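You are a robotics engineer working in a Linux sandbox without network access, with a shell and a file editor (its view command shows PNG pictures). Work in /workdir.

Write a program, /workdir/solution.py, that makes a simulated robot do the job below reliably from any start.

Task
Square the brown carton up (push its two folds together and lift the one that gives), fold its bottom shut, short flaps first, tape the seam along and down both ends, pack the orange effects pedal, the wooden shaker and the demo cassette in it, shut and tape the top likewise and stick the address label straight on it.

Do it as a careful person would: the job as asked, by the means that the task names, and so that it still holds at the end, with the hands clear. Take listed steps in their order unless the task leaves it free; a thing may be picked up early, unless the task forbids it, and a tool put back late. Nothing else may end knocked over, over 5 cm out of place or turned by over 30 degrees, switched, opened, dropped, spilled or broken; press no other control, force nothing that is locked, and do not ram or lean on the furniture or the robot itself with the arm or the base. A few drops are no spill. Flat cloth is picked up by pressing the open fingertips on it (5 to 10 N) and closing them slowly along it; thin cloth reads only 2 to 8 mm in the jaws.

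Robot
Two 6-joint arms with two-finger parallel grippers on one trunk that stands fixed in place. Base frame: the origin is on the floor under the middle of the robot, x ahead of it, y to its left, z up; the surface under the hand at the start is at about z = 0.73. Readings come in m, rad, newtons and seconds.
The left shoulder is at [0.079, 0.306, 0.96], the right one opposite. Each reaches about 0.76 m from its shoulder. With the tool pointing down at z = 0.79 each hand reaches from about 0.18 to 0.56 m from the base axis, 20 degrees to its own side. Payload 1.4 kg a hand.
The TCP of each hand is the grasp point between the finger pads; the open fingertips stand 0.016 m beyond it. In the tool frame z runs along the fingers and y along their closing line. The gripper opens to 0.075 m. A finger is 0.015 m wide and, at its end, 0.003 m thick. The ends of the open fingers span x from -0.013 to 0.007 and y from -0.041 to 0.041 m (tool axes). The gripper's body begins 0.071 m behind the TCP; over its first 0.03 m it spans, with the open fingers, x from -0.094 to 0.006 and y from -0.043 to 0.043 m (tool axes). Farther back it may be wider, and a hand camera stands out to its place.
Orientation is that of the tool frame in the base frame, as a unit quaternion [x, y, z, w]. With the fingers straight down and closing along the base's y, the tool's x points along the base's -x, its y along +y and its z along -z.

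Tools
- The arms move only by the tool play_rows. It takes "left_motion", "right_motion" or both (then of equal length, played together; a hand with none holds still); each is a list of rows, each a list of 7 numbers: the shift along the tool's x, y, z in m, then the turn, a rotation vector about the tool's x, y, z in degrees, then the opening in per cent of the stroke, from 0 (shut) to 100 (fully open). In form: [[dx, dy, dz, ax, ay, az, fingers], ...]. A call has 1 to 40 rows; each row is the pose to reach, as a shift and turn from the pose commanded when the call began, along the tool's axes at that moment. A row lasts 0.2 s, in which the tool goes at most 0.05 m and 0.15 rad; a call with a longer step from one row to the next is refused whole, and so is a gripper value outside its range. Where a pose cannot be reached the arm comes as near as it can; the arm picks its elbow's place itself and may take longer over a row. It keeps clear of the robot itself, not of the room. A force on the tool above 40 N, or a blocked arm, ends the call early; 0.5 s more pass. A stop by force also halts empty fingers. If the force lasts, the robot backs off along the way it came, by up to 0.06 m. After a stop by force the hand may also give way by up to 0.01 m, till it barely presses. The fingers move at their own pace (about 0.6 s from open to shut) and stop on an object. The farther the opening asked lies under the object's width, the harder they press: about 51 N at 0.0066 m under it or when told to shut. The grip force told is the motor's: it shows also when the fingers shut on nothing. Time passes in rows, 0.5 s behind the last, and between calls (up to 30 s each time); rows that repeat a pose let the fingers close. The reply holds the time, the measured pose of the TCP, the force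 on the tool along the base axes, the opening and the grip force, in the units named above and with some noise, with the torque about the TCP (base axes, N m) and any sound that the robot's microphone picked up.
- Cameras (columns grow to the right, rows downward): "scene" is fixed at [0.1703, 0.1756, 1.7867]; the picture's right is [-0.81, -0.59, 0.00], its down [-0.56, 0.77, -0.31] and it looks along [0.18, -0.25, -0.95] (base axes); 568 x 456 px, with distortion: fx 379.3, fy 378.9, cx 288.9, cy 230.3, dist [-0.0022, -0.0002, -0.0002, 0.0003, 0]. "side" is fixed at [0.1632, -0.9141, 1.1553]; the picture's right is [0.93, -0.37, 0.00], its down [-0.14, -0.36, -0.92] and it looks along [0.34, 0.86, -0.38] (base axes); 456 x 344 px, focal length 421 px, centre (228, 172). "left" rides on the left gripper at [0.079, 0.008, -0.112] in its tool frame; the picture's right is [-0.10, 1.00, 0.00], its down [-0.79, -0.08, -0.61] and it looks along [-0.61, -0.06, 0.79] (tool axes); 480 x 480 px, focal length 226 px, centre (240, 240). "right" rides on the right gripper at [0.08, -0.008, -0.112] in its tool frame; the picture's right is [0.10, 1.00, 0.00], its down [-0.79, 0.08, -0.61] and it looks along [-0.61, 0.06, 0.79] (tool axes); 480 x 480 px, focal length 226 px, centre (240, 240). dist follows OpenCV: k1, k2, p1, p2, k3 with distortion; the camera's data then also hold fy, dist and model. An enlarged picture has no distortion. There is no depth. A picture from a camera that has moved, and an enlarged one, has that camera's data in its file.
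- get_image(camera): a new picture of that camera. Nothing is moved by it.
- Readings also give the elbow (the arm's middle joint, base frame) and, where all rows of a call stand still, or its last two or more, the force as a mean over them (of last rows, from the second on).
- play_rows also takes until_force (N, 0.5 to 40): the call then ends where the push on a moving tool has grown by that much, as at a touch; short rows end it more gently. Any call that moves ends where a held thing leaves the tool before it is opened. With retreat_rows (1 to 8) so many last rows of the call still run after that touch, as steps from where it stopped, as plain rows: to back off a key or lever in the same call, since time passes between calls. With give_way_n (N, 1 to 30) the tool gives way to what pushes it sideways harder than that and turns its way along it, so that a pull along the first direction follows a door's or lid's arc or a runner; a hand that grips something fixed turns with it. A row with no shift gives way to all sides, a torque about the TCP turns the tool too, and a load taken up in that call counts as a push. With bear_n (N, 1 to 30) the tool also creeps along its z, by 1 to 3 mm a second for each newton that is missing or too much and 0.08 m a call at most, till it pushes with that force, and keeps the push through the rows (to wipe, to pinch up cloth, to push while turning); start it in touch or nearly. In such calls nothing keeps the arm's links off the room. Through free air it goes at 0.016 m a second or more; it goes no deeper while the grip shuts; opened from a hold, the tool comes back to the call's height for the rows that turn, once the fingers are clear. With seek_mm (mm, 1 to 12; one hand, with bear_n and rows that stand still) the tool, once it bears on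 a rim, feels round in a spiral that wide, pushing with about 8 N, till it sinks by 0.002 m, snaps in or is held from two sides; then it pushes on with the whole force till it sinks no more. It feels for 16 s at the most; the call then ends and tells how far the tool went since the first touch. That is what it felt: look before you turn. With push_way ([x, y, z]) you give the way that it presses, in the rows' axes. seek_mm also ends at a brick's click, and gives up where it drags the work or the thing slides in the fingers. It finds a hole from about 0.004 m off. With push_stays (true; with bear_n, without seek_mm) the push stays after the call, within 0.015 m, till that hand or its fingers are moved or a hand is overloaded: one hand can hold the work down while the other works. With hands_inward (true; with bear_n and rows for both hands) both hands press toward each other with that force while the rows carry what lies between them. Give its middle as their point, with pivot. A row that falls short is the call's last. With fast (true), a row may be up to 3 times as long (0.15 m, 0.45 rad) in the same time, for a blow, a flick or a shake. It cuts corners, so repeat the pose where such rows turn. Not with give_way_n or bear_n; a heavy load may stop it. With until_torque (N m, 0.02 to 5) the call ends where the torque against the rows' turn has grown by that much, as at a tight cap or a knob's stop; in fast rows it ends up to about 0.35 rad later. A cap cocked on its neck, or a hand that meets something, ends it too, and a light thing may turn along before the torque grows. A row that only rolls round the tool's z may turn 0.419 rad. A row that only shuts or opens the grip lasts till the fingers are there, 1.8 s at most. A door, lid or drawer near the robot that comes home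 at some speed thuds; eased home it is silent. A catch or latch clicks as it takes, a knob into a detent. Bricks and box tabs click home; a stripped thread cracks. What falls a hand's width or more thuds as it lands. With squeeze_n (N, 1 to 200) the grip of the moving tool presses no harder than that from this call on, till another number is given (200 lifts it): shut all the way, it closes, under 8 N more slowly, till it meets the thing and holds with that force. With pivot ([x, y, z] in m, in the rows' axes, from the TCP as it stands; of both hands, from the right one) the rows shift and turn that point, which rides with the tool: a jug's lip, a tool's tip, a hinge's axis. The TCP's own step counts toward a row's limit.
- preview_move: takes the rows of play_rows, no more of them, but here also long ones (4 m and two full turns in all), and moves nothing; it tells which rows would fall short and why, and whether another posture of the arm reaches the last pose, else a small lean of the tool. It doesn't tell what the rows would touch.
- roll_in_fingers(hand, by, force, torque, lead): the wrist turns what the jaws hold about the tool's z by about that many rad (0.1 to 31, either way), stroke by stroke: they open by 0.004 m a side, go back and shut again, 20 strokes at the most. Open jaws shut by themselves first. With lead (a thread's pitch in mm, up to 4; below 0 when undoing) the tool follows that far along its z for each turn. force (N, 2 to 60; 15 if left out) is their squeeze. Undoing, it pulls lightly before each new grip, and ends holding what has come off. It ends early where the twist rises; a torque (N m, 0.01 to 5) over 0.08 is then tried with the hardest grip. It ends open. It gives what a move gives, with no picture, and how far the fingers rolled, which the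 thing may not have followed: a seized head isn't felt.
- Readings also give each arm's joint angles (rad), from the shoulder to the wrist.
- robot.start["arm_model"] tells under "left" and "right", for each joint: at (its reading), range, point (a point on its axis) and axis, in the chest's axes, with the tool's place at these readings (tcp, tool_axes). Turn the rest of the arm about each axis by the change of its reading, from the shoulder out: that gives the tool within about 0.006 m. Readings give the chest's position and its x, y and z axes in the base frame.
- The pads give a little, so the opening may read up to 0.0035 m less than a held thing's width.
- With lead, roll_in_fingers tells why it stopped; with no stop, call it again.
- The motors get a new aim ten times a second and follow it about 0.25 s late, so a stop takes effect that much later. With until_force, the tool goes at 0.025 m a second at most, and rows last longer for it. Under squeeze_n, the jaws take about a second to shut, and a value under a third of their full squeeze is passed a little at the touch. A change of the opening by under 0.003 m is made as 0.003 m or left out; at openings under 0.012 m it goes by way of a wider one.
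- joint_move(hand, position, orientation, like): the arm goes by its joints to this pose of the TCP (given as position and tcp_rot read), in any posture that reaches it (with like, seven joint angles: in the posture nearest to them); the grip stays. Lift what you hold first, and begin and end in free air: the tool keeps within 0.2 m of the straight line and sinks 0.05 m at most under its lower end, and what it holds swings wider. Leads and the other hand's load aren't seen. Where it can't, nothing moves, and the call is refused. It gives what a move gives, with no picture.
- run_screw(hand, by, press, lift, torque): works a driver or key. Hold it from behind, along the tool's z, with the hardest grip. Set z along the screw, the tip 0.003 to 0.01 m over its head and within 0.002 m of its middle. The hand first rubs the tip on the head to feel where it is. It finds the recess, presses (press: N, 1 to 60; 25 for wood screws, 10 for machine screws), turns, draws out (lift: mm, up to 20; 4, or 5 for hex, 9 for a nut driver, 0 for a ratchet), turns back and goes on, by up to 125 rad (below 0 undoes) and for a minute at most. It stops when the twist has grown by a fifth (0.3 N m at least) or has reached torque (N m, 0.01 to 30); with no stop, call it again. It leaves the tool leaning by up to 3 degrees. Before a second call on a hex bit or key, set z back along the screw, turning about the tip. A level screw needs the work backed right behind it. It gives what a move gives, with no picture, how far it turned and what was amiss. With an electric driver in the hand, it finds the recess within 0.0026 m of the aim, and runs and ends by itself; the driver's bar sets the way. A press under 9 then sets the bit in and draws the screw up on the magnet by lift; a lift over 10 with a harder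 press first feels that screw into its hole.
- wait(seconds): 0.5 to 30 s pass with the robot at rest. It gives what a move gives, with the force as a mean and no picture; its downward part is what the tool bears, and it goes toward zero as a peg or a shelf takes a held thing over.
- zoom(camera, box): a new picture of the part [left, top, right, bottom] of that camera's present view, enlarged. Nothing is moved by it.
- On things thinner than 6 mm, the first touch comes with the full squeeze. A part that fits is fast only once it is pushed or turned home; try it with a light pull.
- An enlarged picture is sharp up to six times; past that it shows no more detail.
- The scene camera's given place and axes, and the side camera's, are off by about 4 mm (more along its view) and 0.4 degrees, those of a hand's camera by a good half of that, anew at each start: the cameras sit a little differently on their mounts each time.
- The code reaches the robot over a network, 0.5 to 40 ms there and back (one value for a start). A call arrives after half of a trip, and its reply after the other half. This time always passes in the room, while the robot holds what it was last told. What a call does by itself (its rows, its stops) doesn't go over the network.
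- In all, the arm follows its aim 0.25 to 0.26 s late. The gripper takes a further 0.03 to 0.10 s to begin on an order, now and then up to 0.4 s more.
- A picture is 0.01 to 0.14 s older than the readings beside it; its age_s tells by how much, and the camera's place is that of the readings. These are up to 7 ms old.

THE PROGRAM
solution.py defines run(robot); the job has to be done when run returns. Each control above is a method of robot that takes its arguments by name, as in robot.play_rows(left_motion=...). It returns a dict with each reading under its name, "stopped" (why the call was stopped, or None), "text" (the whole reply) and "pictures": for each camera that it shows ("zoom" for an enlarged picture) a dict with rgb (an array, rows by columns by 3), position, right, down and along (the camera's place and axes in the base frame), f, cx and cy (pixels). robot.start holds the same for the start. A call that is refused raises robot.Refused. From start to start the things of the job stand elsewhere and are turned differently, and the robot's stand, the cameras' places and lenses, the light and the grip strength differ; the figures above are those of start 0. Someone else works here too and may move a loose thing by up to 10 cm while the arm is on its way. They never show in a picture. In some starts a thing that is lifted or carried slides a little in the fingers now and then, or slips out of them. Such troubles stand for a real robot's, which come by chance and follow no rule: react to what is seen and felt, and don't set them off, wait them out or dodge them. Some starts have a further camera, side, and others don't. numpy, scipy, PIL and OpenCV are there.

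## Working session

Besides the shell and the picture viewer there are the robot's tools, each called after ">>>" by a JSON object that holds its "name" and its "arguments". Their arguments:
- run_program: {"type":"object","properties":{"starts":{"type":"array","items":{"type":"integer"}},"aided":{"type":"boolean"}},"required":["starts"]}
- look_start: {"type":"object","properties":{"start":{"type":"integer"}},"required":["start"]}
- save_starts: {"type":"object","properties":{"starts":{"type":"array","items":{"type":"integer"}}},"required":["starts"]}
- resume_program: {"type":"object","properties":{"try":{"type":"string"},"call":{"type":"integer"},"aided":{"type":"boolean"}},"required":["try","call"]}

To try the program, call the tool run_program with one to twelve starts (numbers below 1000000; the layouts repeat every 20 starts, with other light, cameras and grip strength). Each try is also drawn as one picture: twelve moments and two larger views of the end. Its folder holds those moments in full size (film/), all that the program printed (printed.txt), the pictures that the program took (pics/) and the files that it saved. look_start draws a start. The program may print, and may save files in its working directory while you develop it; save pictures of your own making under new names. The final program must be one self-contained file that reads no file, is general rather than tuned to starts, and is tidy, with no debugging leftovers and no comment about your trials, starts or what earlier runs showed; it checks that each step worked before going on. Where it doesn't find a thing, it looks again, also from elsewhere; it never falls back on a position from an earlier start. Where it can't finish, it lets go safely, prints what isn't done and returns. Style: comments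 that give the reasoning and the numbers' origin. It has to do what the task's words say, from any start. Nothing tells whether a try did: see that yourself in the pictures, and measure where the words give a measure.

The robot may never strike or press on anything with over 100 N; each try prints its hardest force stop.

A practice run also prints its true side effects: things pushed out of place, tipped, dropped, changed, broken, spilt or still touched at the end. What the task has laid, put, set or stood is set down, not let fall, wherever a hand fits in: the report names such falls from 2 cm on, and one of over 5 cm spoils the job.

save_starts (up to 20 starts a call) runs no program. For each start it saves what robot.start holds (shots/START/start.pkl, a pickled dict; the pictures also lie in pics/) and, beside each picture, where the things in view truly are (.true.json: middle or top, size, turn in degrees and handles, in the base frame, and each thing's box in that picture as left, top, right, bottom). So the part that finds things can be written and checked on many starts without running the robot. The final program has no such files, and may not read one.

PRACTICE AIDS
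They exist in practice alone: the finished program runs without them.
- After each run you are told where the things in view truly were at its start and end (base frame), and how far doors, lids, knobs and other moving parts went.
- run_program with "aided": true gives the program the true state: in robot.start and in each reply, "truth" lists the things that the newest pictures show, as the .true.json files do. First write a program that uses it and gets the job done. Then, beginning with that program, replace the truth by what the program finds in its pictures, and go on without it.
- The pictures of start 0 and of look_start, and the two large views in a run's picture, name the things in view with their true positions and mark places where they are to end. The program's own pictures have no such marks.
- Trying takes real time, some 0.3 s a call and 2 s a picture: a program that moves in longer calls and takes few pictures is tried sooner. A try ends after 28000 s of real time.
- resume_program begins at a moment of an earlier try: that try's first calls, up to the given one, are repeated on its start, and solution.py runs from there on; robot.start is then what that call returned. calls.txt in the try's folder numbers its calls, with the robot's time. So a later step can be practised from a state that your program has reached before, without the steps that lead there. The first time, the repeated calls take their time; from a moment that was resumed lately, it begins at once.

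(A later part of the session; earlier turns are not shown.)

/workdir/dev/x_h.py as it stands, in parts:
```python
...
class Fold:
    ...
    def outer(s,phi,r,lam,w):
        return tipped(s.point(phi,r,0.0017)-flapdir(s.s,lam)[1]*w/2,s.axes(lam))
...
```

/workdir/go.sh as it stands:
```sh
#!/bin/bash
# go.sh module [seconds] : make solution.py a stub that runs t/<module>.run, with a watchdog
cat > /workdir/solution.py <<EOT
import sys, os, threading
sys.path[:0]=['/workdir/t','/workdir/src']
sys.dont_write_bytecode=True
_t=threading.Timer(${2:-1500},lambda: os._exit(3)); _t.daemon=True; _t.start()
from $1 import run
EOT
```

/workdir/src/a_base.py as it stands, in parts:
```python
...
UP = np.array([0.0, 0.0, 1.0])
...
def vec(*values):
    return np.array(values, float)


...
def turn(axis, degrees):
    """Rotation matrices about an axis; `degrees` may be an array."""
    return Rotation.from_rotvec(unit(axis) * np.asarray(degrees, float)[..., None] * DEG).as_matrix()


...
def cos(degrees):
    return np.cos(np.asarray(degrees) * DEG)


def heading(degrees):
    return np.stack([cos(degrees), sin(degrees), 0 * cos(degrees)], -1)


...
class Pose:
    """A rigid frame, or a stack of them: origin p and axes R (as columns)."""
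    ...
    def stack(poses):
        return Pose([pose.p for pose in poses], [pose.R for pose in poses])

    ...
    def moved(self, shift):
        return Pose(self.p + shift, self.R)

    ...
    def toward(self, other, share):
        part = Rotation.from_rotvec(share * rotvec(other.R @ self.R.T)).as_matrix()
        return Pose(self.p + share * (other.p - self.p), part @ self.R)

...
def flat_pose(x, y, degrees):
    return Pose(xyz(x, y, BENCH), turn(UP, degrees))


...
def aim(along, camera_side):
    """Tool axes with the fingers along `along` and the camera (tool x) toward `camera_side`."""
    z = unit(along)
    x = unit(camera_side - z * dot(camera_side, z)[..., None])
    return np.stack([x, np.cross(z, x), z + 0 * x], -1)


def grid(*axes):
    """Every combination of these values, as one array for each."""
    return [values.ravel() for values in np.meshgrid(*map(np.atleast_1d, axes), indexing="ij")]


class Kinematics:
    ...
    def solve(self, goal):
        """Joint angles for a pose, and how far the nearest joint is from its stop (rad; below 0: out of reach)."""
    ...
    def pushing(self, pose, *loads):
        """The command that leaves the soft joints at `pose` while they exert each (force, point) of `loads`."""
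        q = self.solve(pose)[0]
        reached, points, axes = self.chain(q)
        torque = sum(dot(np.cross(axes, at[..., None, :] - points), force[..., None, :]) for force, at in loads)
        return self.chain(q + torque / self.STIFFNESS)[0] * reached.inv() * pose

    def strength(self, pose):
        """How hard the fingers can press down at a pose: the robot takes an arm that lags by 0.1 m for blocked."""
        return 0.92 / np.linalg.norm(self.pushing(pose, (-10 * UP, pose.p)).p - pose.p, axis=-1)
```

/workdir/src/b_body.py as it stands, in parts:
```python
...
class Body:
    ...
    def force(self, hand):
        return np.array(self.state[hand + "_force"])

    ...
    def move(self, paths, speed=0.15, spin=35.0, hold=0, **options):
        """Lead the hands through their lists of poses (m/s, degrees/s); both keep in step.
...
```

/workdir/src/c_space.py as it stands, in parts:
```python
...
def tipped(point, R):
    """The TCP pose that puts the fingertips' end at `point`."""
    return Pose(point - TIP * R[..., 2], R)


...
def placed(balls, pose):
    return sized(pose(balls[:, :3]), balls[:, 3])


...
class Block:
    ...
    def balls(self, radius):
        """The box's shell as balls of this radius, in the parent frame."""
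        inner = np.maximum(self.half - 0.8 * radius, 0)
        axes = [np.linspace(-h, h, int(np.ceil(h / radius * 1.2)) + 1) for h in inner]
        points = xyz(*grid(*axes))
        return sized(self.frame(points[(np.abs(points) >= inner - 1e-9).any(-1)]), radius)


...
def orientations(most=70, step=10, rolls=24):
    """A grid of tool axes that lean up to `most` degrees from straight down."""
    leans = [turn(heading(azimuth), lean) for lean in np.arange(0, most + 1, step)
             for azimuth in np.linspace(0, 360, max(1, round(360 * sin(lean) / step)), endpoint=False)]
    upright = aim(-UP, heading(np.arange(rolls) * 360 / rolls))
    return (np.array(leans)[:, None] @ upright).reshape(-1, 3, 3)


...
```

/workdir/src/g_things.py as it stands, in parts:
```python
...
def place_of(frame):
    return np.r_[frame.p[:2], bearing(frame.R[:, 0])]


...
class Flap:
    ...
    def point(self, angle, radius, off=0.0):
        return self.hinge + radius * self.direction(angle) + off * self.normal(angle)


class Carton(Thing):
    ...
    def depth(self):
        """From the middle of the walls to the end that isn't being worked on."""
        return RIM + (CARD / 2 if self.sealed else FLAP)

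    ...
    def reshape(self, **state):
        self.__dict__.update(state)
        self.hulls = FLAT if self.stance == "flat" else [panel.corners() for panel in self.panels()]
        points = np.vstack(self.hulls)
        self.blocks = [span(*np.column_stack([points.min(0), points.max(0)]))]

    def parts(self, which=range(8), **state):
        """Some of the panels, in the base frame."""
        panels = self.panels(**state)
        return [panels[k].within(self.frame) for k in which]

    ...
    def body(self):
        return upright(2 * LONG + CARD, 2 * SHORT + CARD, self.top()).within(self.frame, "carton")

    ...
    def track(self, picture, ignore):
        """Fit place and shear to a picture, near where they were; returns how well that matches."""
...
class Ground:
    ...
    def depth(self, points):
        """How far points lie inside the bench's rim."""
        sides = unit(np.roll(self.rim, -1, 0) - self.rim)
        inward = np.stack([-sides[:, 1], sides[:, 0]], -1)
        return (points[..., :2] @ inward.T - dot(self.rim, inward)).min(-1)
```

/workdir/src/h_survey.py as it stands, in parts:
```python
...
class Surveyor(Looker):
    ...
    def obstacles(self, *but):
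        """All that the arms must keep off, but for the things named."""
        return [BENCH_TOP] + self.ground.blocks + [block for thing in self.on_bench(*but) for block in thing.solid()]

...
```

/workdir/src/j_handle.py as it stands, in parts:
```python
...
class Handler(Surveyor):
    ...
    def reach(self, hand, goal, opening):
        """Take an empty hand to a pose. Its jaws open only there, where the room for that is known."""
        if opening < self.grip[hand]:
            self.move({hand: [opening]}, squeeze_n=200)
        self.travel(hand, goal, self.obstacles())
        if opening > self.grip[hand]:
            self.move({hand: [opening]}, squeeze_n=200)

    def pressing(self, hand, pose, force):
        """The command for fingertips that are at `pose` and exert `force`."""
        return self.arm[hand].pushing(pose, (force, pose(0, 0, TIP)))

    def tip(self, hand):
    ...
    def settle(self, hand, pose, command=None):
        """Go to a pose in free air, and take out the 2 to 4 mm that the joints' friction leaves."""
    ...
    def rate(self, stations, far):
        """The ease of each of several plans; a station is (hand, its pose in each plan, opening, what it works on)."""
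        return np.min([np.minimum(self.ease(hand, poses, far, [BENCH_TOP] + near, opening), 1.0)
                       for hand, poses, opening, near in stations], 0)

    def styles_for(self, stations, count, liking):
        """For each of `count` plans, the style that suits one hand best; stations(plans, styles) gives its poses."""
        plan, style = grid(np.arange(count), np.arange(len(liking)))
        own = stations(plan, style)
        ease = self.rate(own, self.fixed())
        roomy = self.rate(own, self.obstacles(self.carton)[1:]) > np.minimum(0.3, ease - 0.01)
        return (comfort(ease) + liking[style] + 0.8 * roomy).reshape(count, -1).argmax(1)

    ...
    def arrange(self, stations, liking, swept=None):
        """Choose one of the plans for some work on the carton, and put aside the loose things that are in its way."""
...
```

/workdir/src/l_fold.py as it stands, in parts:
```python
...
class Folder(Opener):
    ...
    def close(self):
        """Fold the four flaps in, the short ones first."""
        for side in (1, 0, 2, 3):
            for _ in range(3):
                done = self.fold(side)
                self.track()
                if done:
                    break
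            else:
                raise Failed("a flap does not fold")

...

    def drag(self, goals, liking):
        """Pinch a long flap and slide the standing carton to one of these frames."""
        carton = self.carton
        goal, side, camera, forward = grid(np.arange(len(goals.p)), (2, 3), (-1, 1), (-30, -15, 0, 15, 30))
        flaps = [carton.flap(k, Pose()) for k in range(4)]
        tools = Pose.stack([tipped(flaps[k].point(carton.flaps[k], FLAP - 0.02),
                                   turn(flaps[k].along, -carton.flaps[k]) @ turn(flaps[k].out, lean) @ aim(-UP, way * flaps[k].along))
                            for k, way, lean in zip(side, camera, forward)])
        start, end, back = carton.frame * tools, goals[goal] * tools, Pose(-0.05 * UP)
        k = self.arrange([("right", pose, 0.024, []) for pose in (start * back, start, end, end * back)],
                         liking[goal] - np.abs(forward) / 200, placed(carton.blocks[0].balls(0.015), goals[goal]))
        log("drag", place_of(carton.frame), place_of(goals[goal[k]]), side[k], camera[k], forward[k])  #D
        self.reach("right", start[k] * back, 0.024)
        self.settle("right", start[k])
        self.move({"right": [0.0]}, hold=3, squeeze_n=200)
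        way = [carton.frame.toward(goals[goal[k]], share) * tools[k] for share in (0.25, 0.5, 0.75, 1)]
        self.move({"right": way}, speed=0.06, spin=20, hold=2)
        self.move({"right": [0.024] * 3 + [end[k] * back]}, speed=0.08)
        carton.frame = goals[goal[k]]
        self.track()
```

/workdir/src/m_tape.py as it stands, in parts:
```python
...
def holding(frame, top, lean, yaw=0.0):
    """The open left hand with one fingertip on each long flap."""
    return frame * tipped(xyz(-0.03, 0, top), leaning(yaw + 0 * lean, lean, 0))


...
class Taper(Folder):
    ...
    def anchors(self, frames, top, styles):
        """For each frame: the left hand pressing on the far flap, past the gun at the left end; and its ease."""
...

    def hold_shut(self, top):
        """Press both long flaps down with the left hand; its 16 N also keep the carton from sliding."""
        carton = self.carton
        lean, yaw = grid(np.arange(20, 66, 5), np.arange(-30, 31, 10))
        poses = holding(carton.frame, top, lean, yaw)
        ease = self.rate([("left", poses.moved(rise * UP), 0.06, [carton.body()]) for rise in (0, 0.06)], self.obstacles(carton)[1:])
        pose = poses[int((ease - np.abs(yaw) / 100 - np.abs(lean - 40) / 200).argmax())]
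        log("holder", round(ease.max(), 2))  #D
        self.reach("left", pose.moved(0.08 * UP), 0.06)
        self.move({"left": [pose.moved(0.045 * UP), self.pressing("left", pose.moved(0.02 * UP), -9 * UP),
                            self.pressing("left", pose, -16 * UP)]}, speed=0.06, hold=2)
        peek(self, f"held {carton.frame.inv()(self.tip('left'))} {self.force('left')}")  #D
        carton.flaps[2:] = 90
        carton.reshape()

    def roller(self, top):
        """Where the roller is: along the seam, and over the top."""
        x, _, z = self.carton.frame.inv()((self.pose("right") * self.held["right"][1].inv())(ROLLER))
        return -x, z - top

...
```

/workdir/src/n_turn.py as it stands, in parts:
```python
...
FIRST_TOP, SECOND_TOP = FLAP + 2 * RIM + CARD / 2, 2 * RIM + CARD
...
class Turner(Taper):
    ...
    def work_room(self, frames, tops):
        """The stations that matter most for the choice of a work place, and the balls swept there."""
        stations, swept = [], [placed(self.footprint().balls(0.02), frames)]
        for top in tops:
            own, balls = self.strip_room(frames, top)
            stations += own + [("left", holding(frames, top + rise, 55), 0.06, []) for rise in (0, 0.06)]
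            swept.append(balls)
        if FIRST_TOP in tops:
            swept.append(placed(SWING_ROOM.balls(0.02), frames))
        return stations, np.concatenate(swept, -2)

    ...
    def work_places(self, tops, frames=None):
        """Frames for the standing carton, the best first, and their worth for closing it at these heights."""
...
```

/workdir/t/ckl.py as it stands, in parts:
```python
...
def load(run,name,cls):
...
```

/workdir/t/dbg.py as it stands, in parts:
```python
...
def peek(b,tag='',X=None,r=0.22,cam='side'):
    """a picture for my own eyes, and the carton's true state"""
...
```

```bash
cd /workdir; grep -n "def orientations" -B1 -A12 src/c_space.py; grep -n "def tipped" -A10 src/c_space.py;  grep -n "def ease" -A22 src/c_space.py; grep -n "STIFFNESS =" src/a_base.py; grep -n "def travel" -A42 src/c_space.py
```

```text
122-
123:def orientations(most=70, step=10, rolls=24):
124-    """A grid of tool axes that lean up to `most` degrees from straight down."""
125-    leans = [turn(heading(azimuth), lean) for lean in np.arange(0, most + 1, step)
126-             for azimuth in np.linspace(0, 360, max(1, round(360 * sin(lean) / step)), endpoint=False)]
127-    upright = aim(-UP, heading(np.arange(rolls) * 360 / rolls))
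128-    return (np.array(leans)[:, None] @ upright).reshape(-1, 3, 3)
129-
130-
131-def smoothest(options, weight=0.25):
132-    """One of the (poses, scores) for each station, such that the worst score is high and the turns are small."""
133-    cost, back = None, []
134-    for k, (poses, scores) in enumerate(options):
135-        own = np.exp(-4 * scores)
7:def tipped(point, R):
8-    """The TCP pose that puts the fingertips' end at `point`."""
9-    return Pose(point - TIP * R[..., 2], R)
10-
11-
12-def by_tip(point, along, camera_side):
13-    return tipped(point, aim(along, camera_side))
14-
15-
16-def hand_balls(opening):
17-    """The gripper as balls (x, y, z, radius) in the tool frame, for an opening in m. The fingertips come first."""
207:    def ease(self, hand, poses, far, near=(), opening=None):
208-        """How well poses suit the arm: 1 with 0.35 rad to every joint's stop and 3 cm of room, 0 at the limit.
209-
210-        What the fingers work on is `near`: to that, the gap need only grow with the distance from their tips.
211-        """
212-        q, margin = self.arm[hand].solve(poses)
213-        balls = arm_balls(self.arm[hand], q, self.carried(hand, opening))
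214-        room = np.minimum(clearance(balls, list(far) + self.trunk), clearance(placed(GUARD, poses), self.core)) / 0.03
215-        back = np.linalg.norm(balls[..., 8:, :3] - poses(0, 0, TIP)[..., None, :], axis=-1)
216-        close = (gaps(balls[..., 8:, :], near) / np.minimum(0.3 * back, 0.025)).min(-1)
217-        return np.minimum(np.minimum(room, close), margin / 0.35)
218-
219-    def options(self, hand, poses, far, near=(), opening=None, liking=0.0):
220-        """The reachable ones of these poses and their scores, for `smoothest`."""
221-        reach = self.arm[hand].solve(poses)[1]
222-        keep = reach >= min(0.05, np.sort(reach)[-min(8, len(reach))])
223-        return poses[keep], np.minimum(self.ease(hand, poses[keep], far, near, opening), 1.2) + (liking + 0 * reach)[keep]
224-
225-    def travel(self, hand, goal, obstacles, speed=0.24):
226-        """Take a hand to a pose through free air, 3 cm clear of everything where its ends allow that."""
227-        arm, carried = self.arm[hand], self.carried(hand, max(self.width(hand), self.grip[hand]))
228-        obstacles = list(obstacles) + self.trunk + [self.other(hand)]
229-        (start, _), (end, margin) = arm.solve(self.cmd[hand]), arm.solve(goal)
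145:    STIFFNESS = vec(80, 80, 80, 10, 10, 10)  # N m/rad: reported joint torque over joint lag
225:    def travel(self, hand, goal, obstacles, speed=0.24):
226-        """Take a hand to a pose through free air, 3 cm clear of everything where its ends allow that."""
227-        arm, carried = self.arm[hand], self.carried(hand, max(self.width(hand), self.grip[hand]))
228-        obstacles = list(obstacles) + self.trunk + [self.other(hand)]
229-        (start, _), (end, margin) = arm.solve(self.cmd[hand]), arm.solve(goal)
230-        if margin < -0.02:
231-            raise Failed(f"the {hand} arm does not reach its goal")
232-
233-        def room(q):
234-            return np.minimum(clearance(arm_balls(arm, q, carried), obstacles),
235-                              clearance(placed(GUARD, arm.chain(q)[0]), self.core) + 0.015)
236-
237-        ends = np.array([start, end])
238-        tight = room(ends)
239-
240-        def between(a, b, step):
241-            return np.linspace(a, b, int(np.abs(b - a).max() / step) + 2)
242-
243-        for wanted in (0.03, 0.015):
244-            def free(a, b):
245-                q = between(a, b, 0.05)
246-                away = np.abs(q[:, None] - ends).max(-1)
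247-                need = np.minimum((tight - 0.003 + 0.06 * away).min(-1), wanted)
248-                return (room(q) >= need).all()
249-
250-            way = find_way(start, end, free, arm.low + 0.05, arm.high - 0.05, self.rng)
251-            if way:
252-                break
253-        else:
254-            raise Failed(f"no free way for the {hand} arm")
255-        fine = arm.chain(np.vstack([between(a, b, 0.01)[1:] for a, b in zip(way, way[1:])]))[0]
256-        poses = [self.cmd[hand]]
257-        for k in range(1, len(fine.p)):
258-            far, angle = poses[-1].gap(fine[k])
259-            if far > 0.2 * speed or angle > 0.14:
260-                poses.append(fine[k - 1])
261-        self.glide({hand: poses[1:] + [goal]}, speed=0.25, spin=42)
```

```bash
cd /workdir; python3 - <<'E'
p='src/l_fold.py'; s=open(p).read()
s=s.replace('''        """Fold the four flaps in, the short ones first."""
        for side in (1, 0, 2, 3):
''','''        """Fold the four flaps in, the short ones first."""
        for _ in range(2):
            if self.carton.shear < 83:
                self.true_up()
        for side in (1, 0, 2, 3):
''')
old=s[s.index("    def drag(self, goals, liking):"):]
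new='''    def flap_grasps(self, side):
        """The tool, in the carton's frame, pinching the middle of a flap's edge in several ways; and the liking for each."""
        flap, angle = self.carton.flap(side, Pose()), self.carton.flaps[side]
        camera, forward = grid((-1, 1), np.arange(-45, 46, 15))
        axes = turn(flap.along, -angle) @ turn(flap.out, forward) @ aim(-UP, np.outer(camera, flap.along))
        return tipped(flap.point(angle, FLAP - 0.02), axes), -np.abs(forward) / 200

    def pinch(self, pose):
        self.reach("right", pose * Pose(-0.05 * UP), 0.024)
        self.settle("right", pose)
        self.move({"right": [0.0]}, hold=3, squeeze_n=200)

    def unpinch(self):
        self.move({"right": [0.024] * 3 + [self.cmd["right"] * Pose(-0.05 * UP)]}, speed=0.08)

    def true_up(self):
        """Square the standing tube: moving it may have skewed it, and then the short flaps would catch on the long ones.

        The right hand holds the far wall by its flap, and the left one pushes the near wall along. From anywhere past
        the square the corners spring back to about 87 degrees.
        """
        carton = self.carton
        frame, u = carton.frame, carton.frame.R[:, 0]
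        tools, liking = self.flap_grasps(3)
        grasp, axes = frame * tools, frame.R @ orientations(60)
        corner = vec(-LONG - CARD / 2, 0, carton.depth() + 0.02) + SHORT * heading(carton.shear)

        def pusher(style, angle, gap=0.0):
            return tipped(frame(corner - 0.125 * heading(angle)) - gap * u, axes[style])

        def stations(style):
            left_wall = carton.parts([0, 4])
            return [("left", pusher(style, carton.shear, gap), 0.0, left_wall) for gap in (0.03, 0)] + [("left", pusher(style, 105), 0.0, [])]

        style = self.styles_for(lambda _, i: stations(i), 1, 0.8 * axes[..., 2] @ u)
        k = self.arrange([("right", pose, 0.024, []) for pose in (grasp * Pose(-0.05 * UP), grasp)] + stations(style.repeat(len(liking))), liking)
        self.reach("left", pusher(style[0], carton.shear, 0.03), 0.0)
        self.pinch(grasp[k])
        self.move({"left": [pusher(style[0], carton.shear), self.pressing("left", pusher(style[0], 105), 3 * u)],
                   "right": [grasp[k], self.pressing("right", grasp[k], -3 * u)]}, speed=0.05, hold=2)
        peek(self, f"trued {np.round(axes[style[0]][:, 2] @ frame.R, 2)} {np.round(self.force('left') @ frame.R, 1)} {np.round(self.force('right') @ frame.R, 1)}")  #D
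        self.move({"left": [pusher(style[0], 85), pusher(style[0], carton.shear, 0.03)], "right": grasp[k]}, speed=0.05)
        self.unpinch()
        carton.frame = frame.moved(SHORT * (cos(carton.shear) - cos(87)) * u)
        carton.reshape(shear=87.0)
        self.track()

    def drag(self, goals, liking):
        """Pinch a long flap and slide the standing carton to one of these frames."""
        carton = self.carton
        (near, fancy), (far, _) = self.flap_grasps(2), self.flap_grasps(3)
        goal, style = grid(np.arange(len(goals.p)), np.arange(2 * len(fancy)))
        tools = Pose.stack([*near, *far])[style]
        start, end, back = carton.frame * tools, goals[goal] * tools, Pose(-0.05 * UP)
        k = self.arrange([("right", pose, 0.024, []) for pose in (start * back, start, end, end * back)],
                         liking[goal] + np.tile(fancy, 2)[style], placed(carton.blocks[0].balls(0.015), goals[goal]))
        log("drag", place_of(carton.frame), place_of(goals[goal[k]]), style[k])  #D
        self.pinch(start[k])
        way = [carton.frame.toward(goals[goal[k]], share) * tools[k] for share in (0.25, 0.5, 0.75, 1)]
        self.move({"right": way}, speed=0.06, spin=20, hold=2)
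        self.unpinch()
        carton.frame = goals[goal[k]]
        self.track()
'''
s=s.replace(old,new); open(p,'w').write(s)
E
sed -n 1,200p src/a_base.py | grep -n "class Pose" -A62 | grep -n "def \|__" ; cat t/ckl.py
cat > t/p15.py <<'E'
from ckl import *
from o_pack import *
builtins.carton_truth=lambda b:''
b=load('088','stand',Packer)
for pl in ((0.44,-0.16,-54),(0.474,-0.2,-46),(0.46,-0.2,-54),(0.42,-0.2,-62),(0.42,-0.14,-62)):
  for top in (FIRST_TOP,SECOND_TOP):
    lean,yaw=grid(np.arange(20,66,5),np.arange(-30,31,10)); f=flat_pose(*pl)
    P=holding(f,top,lean,yaw); e=b.rate([('left',P.moved(r*UP),0.06,[]) for r in (0,0.06)],[]); s=b.arm['left'].strength(P)
    print(pl,round(top,3),[(int(l),round(float(e[(lean==l)&(yaw==0)][0]),2),round(float(s[(lean==l)&(yaw==0)][0]))) for l in range(25,66,10)])
b.true_up()
b.drag(*b.work_places((FIRST_TOP,)))
E
cd t; timeout 200 python3 p15.py
```

```text
4:75-    def __init__(self, p=(0, 0, 0), R=None):
9:80-    def stack(poses):
12:83-    def __getitem__(self, index):
15:86-    def __mul__(self, other):
18:89-    def __call__(self, *point):
24:95-    def inv(self):
28:99-    def moved(self, shift):
31:102-    def turned(self, axis, degrees, about=None):
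36:107-    def toward(self, other, share):
40:111-    def gap(self, other):
45:116-def flat_pose(x, y, degrees):
49:120-def slight(error, about):
54:125-def aim(along, camera_side):
61:132-def grid(*axes):
from off import *
import builtins, types
builtins.log=print; builtins.peek=lambda *a,**k:None; builtins.now=lambda b:''
def load(run,name,cls):
    d=glob.glob(f'/workdir/runs/{run}*')[0]
    k=[l.split() for l in open(d+'/marks.txt') if l.split()[0]==name][-1][2]
    d,start,_,_=pickle.load(open(f'/workdir/ck/{k}.pkl','rb'))
    b=cls(types.SimpleNamespace(start=start)); b.__dict__.update(d)
    def play(rows,options):
        for h in rows[-1]: b.cmd[h],b.grip[h]=rows[-1][h]
        setq(b,{h:b.arm[h].solve(b.cmd[h])[0] for h in HANDS})
        for h in HANDS: b.state[h+'_grip_width']=b.grip[h] if h not in b.held else 0.022
        m=min(b.arm[h].solve(Pose.stack([r[h][0] for r in rows]))[1].min() for h in rows[0])
        if m<0: print('   !! out of reach',list(rows[0]),round(m,2))
    b.play=play; b.wait=lambda *a:None; b.track=lambda *a:None; b.confirm=lambda *a:True; b.find=lambda *a:None
    return b
(0.44, -0.16, -54) 0.179 [(25, -1.22, 17), (35, 0.7, 13), (45, 1.0, 11), (55, 1.0, 10), (65, 1.0, 9)]
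(0.44, -0.16, -54) 0.105 [(25, -0.04, 15), (35, 1.0, 13), (45, 1.0, 11), (55, 1.0, 10), (65, 1.0, 9)]
(0.474, -0.2, -46) 0.179 [(25, -1.89, 12), (35, -1.25, 13), (45, 0.63, 10), (55, 1.0, 9), (65, 1.0, 8)]
(0.474, -0.2, -46) 0.105 [(25, -1.49, 13), (35, -0.51, 12), (45, 1.0, 10), (55, 1.0, 9), (65, 1.0, 8)]
(0.46, -0.2, -54) 0.179 [(25, -1.78, 13), (35, -1.13, 13), (45, 0.96, 11), (55, 1.0, 9), (65, 1.0, 8)]
(0.46, -0.2, -54) 0.105 [(25, -1.37, 13), (35, 0.25, 12), (45, 1.0, 10), (55, 1.0, 9), (65, 1.0, 8)]
(0.42, -0.2, -62) 0.179 [(25, -1.48, 15), (35, -0.54, 13), (45, 1.0, 11), (55, 1.0, 10), (65, 1.0, 9)]
(0.42, -0.2, -62) 0.105 [(25, -1.05, 15), (35, 1.0, 12), (45, 1.0, 11), (55, 1.0, 9), (65, 1.0, 9)]
(0.42, -0.14, -62) 0.179 [(25, -0.9, 17), (35, 1.0, 14), (45, 1.0, 12), (55, 1.0, 10), (65, 1.0, 9)]
(0.42, -0.14, -62) 0.105 [(25, 1.0, 16), (35, 1.0, 13), (45, 1.0, 11), (55, 1.0, 10), (65, 1.0, 9)]
arrange 0 -0.43 -1.72 [-0.43, 0.42, 1.0, 1.0, 1.0]Traceback (most recent call last):
  File "/workdir/t/p15.py", line 10, in <module>
    b.true_up()
    ~~~~~~~~~^^
  File "/workdir/src/l_fold.py", line 201, in true_up
    k = self.arrange([("right", pose, 0.024, []) for pose in (grasp * Pose(-0.05 * UP), grasp)] + stations(style.repeat(len(liking))), liking)
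  File "/workdir/src/j_handle.py", line 155, in arrange
    raise Failed("there is no room for the hands")
a_base.Failed: there is no room for the hands
```

```bash
cd /workdir; grep -h "anchor\|held\|holder\|!!" runs/082_start5/log.txt | cut -c1-200; grep -h "blocked" runs/*/log.txt | cut -c1-120 | sort | uniq | head -20; tail -3 runs/088_start5/calls.txt | cut -c1-200
cat > t/p15.py <<'E'
from ckl import *
from o_pack import *
builtins.carton_truth=lambda b:''
b=load('082','tape',Packer)
c=b.carton; print(place_of(c.frame)); top=FIRST_TOP; u=c.frame.R[:,0]
styles = grid((0.03, 0.045, 0.06, 0.075, 0.09), np.arange(-60, -14, 15), (55, 65), np.arange(-90, 1, 30))
poses, ease = b.anchors(Pose.stack([c.frame]), top, styles); P=poses[0]
C=b.pressing('left',P,-13*UP-2.5*u); print(P.R[:,2]@c.frame.R,P.gap(C),b.arm['left'].solve(C)[0]-b.arm['left'].solve(P)[0])
for f,l in ((c.frame,35),(c.frame,40),(flat_pose(0.474,-0.2,-46),50)):
    P=holding(f,top,np.array(l)); C=b.pressing('left',P,-16*UP); print(l,P.gap(C),b.arm['left'].solve(C)[0]-b.arm['left'].solve(P)[0])
E
cd t; timeout 200 python3 p15.py
```

```text
anchor [0.57] [-0.06   0.04   0.179]
[283 t=437] peek anchor [-0.0631  0.0416  0.1783] [-0.3 -0.1 15. ] th=88 bbf=90 fbf=90 lbf=90 rbf=90 [0.371, -0.201, 0.856] -58 90
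  !! call 13: stopped in row 6 (left hand): the arm was blocked (hand on something outside); the commanded pose is now t
[17 t=19]  left: p [ 0.334  -0.0719  0.7512] lag [-1.3  5.3  2. ] rot [0.2 0.8 1.3] F [-0.2 -0.1  0.3] w 0.0 q [ 0.82  0
[17 t=19]  right: p [ 0.432  -0.3869  0.9165] lag [ 96.8 -64.8  47.7] rot [-24.5 -23.2  -7. ] F [ 0.9 -0.3 -0.3] w 0.0 q
[172 t=258]   !! stopped in row 3 (right hand): the arm was blocked (hand on something outside); the commanded pose is n
[172 t=261]   !! stopped in row 7 (right hand): the arm was blocked (hand on something outside); the commanded pose is n
[175 t=267]   !! stopped in row 10 (right hand): the arm was blocked (hand on something outside); the commanded pose is 
[193 t=289]   !! stopped in row 14 (right hand): the arm was blocked (hand on something outside); the commanded pose is 
[195 t=292]   !! stopped in row 12 (right hand): the arm was blocked (hand on something outside); the commanded pose is 
[197 t=296]   !! stopped in row 13 (right hand): the arm was blocked (hand on something outside); the commanded pose is 
[199 t=300]   !! stopped in row 15 (right hand): the arm was blocked (hand on something outside); the commanded pose is 
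[201 t=300]   !! stopped in row 13 (left hand): the arm was blocked (arm near the other arm); the commanded pose is now 
[201 t=303]   !! stopped in row 10 (right hand): the arm was blocked (hand on something outside); the commanded pose is 
[203 t=307]   !! stopped in row 12 (right hand): the arm was blocked (hand on something outside); the commanded pose is 
[205 t=310]   !! stopped in row 13 (right hand): the arm was blocked (hand on something outside); the commanded pose is 
[207 t=314]   !! stopped in row 10 (right hand): the arm was blocked (hand on something outside); the commanded pose is 
[209 t=317]   !! stopped in row 12 (right hand): the arm was blocked (hand on something outside); the commanded pose is 
[211 t=321]   !! stopped in row 13 (right hand): the arm was blocked (hand on something outside); the commanded pose is 
[213 t=324]   !! stopped in row 10 (right hand): the arm was blocked (hand on something outside); the commanded pose is 
[215 t=328]   !! stopped in row 12 (right hand): the arm was blocked (hand on something outside); the commanded pose is 
[217 t=331]   !! stopped in row 13 (right hand): the arm was blocked (hand on something outside); the commanded pose is 
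302 487.8 s play_rows
303 489.7 s play_rows
304 489.7 s zoom
[  0.4364  -0.1616 -58.1331]
[ 0.6409 -0.6409 -0.4226] (np.float64(0.08807276431515199), np.float64(0.2890360815728577)) [-0.0026  0.0828  0.0565  0.1197  0.1574 -0.0208]
35 (np.float64(0.11219282740320345), np.float64(0.35735650319779744)) [0.0012 0.1089 0.0723 0.1759 0.0126 0.    ]
40 (np.float64(0.12327537699925019), np.float64(0.3926801055827826)) [0.0012 0.1089 0.0759 0.2077 0.0146 0.    ]
50 (np.float64(0.15465516579847416), np.float64(0.4704772426754661)) [ 0.0013  0.1196  0.083   0.2677 -0.0133  0.    ]
```

```bash
cd /workdir; python3 - <<'E'
p='src/l_fold.py'; s=open(p).read()
old=s[s.index("    def flap_grasps(self, side):"):s.index("    def drag(self, goals, liking):")]
new='''    def flap_grasps(self, side, along=0.0):
        """The tool, in the carton's frame, pinching a flap's edge in several ways; and the liking for each."""
        flap, angle = self.carton.flap(side, Pose()), self.carton.flaps[side]
        camera, forward = grid((-1, 1), np.arange(-60, 61, 15))
        axes = turn(flap.along, -angle) @ turn(flap.out, forward) @ aim(-UP, np.outer(camera, flap.along))
        return tipped(flap.point(angle, FLAP - 0.02) + along * flap.along, axes), -np.abs(forward) / 200

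    def pinch(self, hand, pose):
        self.reach(hand, pose * Pose(-0.05 * UP), 0.024)
        self.settle(hand, pose)
        self.move({hand: [0.0]}, hold=3, squeeze_n=200)

    def unpinch(self, hand):
        self.move({hand: [0.024] * 3 + [self.cmd[hand] * Pose(-0.05 * UP)]}, speed=0.08)

    def true_up(self):
        """Square the standing tube: moving it may have skewed it, and then the short flaps would catch on the long ones.

        The left hand holds the near wall by its flap, and the right one pushes the far wall along. From anywhere past
        the square the corners spring back to about 87 degrees.
        """
        carton = self.carton
        frame, u = carton.frame, carton.frame.R[:, 0]
        tools, liking = self.flap_grasps(2, -0.06)
        grasp, axes = frame * tools, frame.R @ orientations(60)
        corner = vec(LONG + CARD / 2, 0, carton.depth() + 0.02) - SHORT * heading(carton.shear)

        def pusher(style, angle, gap=0.0):
            return tipped(frame(corner + 0.125 * heading(angle)) + gap * u, axes[style])

        def stations(style):
            right_wall = carton.parts([1, 5])
            return [("right", pusher(style, carton.shear, gap), 0.0, right_wall) for gap in (0.03, 0)] + [("right", pusher(style, 105), 0.0, [])]

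        style = self.styles_for(lambda _, i: stations(i), 1, -0.8 * axes[..., 2] @ u)
        k = self.arrange([("left", pose, 0.024, []) for pose in (grasp * Pose(-0.05 * UP), grasp)] + stations(style.repeat(len(liking))), liking)
        self.reach("right", pusher(style[0], carton.shear, 0.03), 0.0)
        self.pinch("left", grasp[k])
        self.move({"right": [pusher(style[0], carton.shear), self.pressing("right", pusher(style[0], 105), -3 * u)],
                   "left": [grasp[k], self.pressing("left", grasp[k], 3 * u)]}, speed=0.05, hold=2)
        peek(self, f"trued {np.round(axes[style[0]][:, 2] @ frame.R, 2)} {np.round(self.force('left') @ frame.R, 1)} {np.round(self.force('right') @ frame.R, 1)}")  #D
        self.move({"right": [pusher(style[0], 85), pusher(style[0], carton.shear, 0.03)], "left": grasp[k]}, speed=0.05)
        self.unpinch("left")
        carton.frame = frame.moved(SHORT * (cos(87) - cos(carton.shear)) * u)
        carton.reshape(shear=87.0)
        self.track()

'''
s=s.replace(old,new).replace("self.pinch(start[k])",'self.pinch("right", start[k])').replace("        self.unpinch()\n",'        self.unpinch("right")\n'); open(p,'w').write(s)

p='src/j_handle.py'; s=open(p).read()
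s=s.replace('''        """The command for fingertips that are at `pose` and exert `force`."""
        return self.arm[hand].pushing(pose, (force, pose(0, 0, TIP)))
''','''        """The command for fingertips that are at `pose` and exert `force`, or as much of it as keeps the lag allowed."""
        arm, tip = self.arm[hand], pose(0, 0, TIP)
        lag = np.linalg.norm(arm.pushing(pose, (force, tip)).p - pose.p, axis=-1, keepdims=True)
        return arm.pushing(pose, (force * LAG / np.maximum(lag, LAG), tip))
''')
open(p,'w').write(s)
p='src/a_base.py'; s=open(p).read()
s=s.replace('''        """How hard the fingers can press down at a pose: the robot takes an arm that lags by 0.1 m for blocked."""
        return 0.92 /''','''        """How hard the fingers can press down at a pose."""
        return 10 * LAG /''')
import re
i=s.index("\nTIP"); j=s.index("\n",i+1)
s=s[:j]+"\nLAG = 0.09  # how far a hand may lag its command: from 0.1 m on, the robot takes the arm for blocked"+s[j:]
open(p,'w').write(s)
p='src/m_tape.py'; s=open(p).read()
old=s[s.index("    def hold_shut(self, top):"):s.index("        peek(self, f\"held")]
new='''    def hold_shut(self, top):
        """Press both long flaps down with the left hand, which also keeps the carton from sliding under the roller.

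        Each flap takes 6.5 N near its edge. The less the hand leans, the harder it can press.
        """
        carton = self.carton
        lean, yaw = grid(np.arange(20, 66, 5), np.arange(-30, 31, 10))
        poses = holding(carton.frame, top, lean, yaw)
        ease = self.rate([("left", poses.moved(rise * UP), 0.06, [carton.body()]) for rise in (0, 0.06)], self.obstacles(carton)[1:])
        pose = poses[int((np.minimum(3 * ease, 1) - np.abs(yaw) / 100 - lean / 50).argmax())]
        log("holder", round(ease.max(), 2), np.round(pose.R[:, 2] @ carton.frame.R, 2))  #D
        push = 0.2 * carton.frame.R[:, 0] - UP
        self.reach("left", pose.moved(0.08 * UP), 0.06)
        self.move({"left": [pose.moved(0.045 * UP), self.pressing("left", pose.moved(0.02 * UP), 8 * push), 0.04,
                            self.pressing("left", pose, 16 * push)]}, speed=0.06, hold=2)
'''
s=s.replace(old,new); open(p,'w').write(s)
p='src/n_turn.py'; s=open(p).read()
s=s.replace("holding(frames, top + rise, 55)","holding(frames, top + rise, 45)"); open(p,'w').write(s)
E
sed -n 1,30p src/a_base.py
cat > t/p15.py <<'E'
from ckl import *
from o_pack import *
builtins.carton_truth=lambda b:''
b=load('088','stand',Packer)
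b.true_up()
b.carton.flaps[:]=(90,74,49,49); b.carton.reshape()
b.drag(*b.work_places((FIRST_TOP,)))
b.hold_shut(FIRST_TOP)
E
cd t; timeout 200 python3 p15.py
```

```text
import copy
import itertools
import re

import cv2
import numpy as np
from scipy import ndimage, optimize
from scipy.spatial import KDTree
from scipy.spatial.transform import Rotation

UP = np.array([0.0, 0.0, 1.0])
DEG = np.pi / 180
HANDS = ("left", "right")
BENCH = 0.73  # the bench's top. The arms are calibrated against it, so it is exact in the frame used here.


class Failed(Exception):
    """A step did not work and could not be put right."""


class Slipped(Failed):
    """What a hand held has left it."""


def vec(*values):
    return np.array(values, float)


def xyz(x, y, z):
    """Points from coordinates, each a number or an array."""
arrange 7 0.87 1.49 [1.0, 1.0, 1.0, 1.0, 0.87]Traceback (most recent call last):
  File "<stdin>", line 67, in <module>
ValueError: substring not found
Traceback (most recent call last):
  File "/workdir/t/p15.py", line 5, in <module>
    b.true_up()
    ~~~~~~~~~^^
  File "/workdir/src/l_fold.py", line 204, in true_up
    self.move({"right": [pusher(style[0], carton.shear), self.pressing("right", pusher(style[0], 105), -3 * u)],
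                                                         ~~~~~~~~~~~~~^^^^^^^^^^^^^^^^^^^^^^^^^^^^^^^^^^^^^^^^
  File "/workdir/src/j_handle.py", line 93, in pressing
    return arm.pushing(pose, (force * LAG / np.maximum(lag, LAG), tip))
                                      ^^^
NameError: name 'LAG' is not defined. Did you mean: 'lag'?
```

```bash
cd /workdir; python3 - <<'E'
p='src/a_base.py'; s=open(p).read()
s=s.replace('''        """How hard the fingers can press down at a pose: the robot takes an arm that lags by 0.1 m for blocked."""
        return 0.92 /''','''        """How hard the fingers can press down at a pose."""
        return 10 * LAG /''')
s=s.replace('''exact in the frame used here.
''','''exact in the frame used here.
LAG = 0.09  # how far a hand may lag its command: from 0.1 m on, the robot takes the arm for blocked
''')
open(p,'w').write(s)
p='src/m_tape.py'; s=open(p).read()
old=s[s.index("    def hold_shut(self, top):"):s.index("        peek(self, f\"held")]
new='''    def hold_shut(self, top):
        """Press both long flaps down with the left hand, which also keeps the carton from sliding under the roller.

        Each flap takes 6.5 N near its edge. The less the hand leans, the harder it can press.
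        """
        carton = self.carton
        lean, yaw = grid(np.arange(20, 66, 5), np.arange(-30, 31, 10))
        poses = holding(carton.frame, top, lean, yaw)
        ease = self.rate([("left", poses.moved(rise * UP), 0.06, [carton.body()]) for rise in (0, 0.06)], self.obstacles(carton)[1:])
        pose = poses[int((np.minimum(3 * ease, 1) - np.abs(yaw) / 100 - lean / 50).argmax())]
        log("holder", round(ease.max(), 2), np.round(pose.R[:, 2] @ carton.frame.R, 2))  #D
        push = 0.2 * carton.frame.R[:, 0] - UP
        self.reach("left", pose.moved(0.08 * UP), 0.06)
        self.move({"left": [pose.moved(0.045 * UP), self.pressing("left", pose.moved(0.02 * UP), 8 * push), 0.04,
                            self.pressing("left", pose, 16 * push)]}, speed=0.06, hold=2)
'''
s=s.replace(old,new); open(p,'w').write(s)
p='src/n_turn.py'; s=open(p).read()
s=s.replace("holding(frames, top + rise, 55)","holding(frames, top + rise, 45)"); open(p,'w').write(s)
E
cd t; timeout 200 python3 p15.py; cd ..; ./go.sh r6 3000
```

```text
arrange 7 0.87 1.49 [1.0, 1.0, 1.0, 1.0, 0.87]
places [  0.48  -0.16 -50.  ] [1.4  1.12]
arrange 31 1.0 1.6 [1.0, 1.0, 1.0, 1.0]
drag [  0.4554  -0.1632 -53.6246] [  0.48  -0.16 -50.  ] 31
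holder 0.88 [ 0.64 -0.   -0.77]
```

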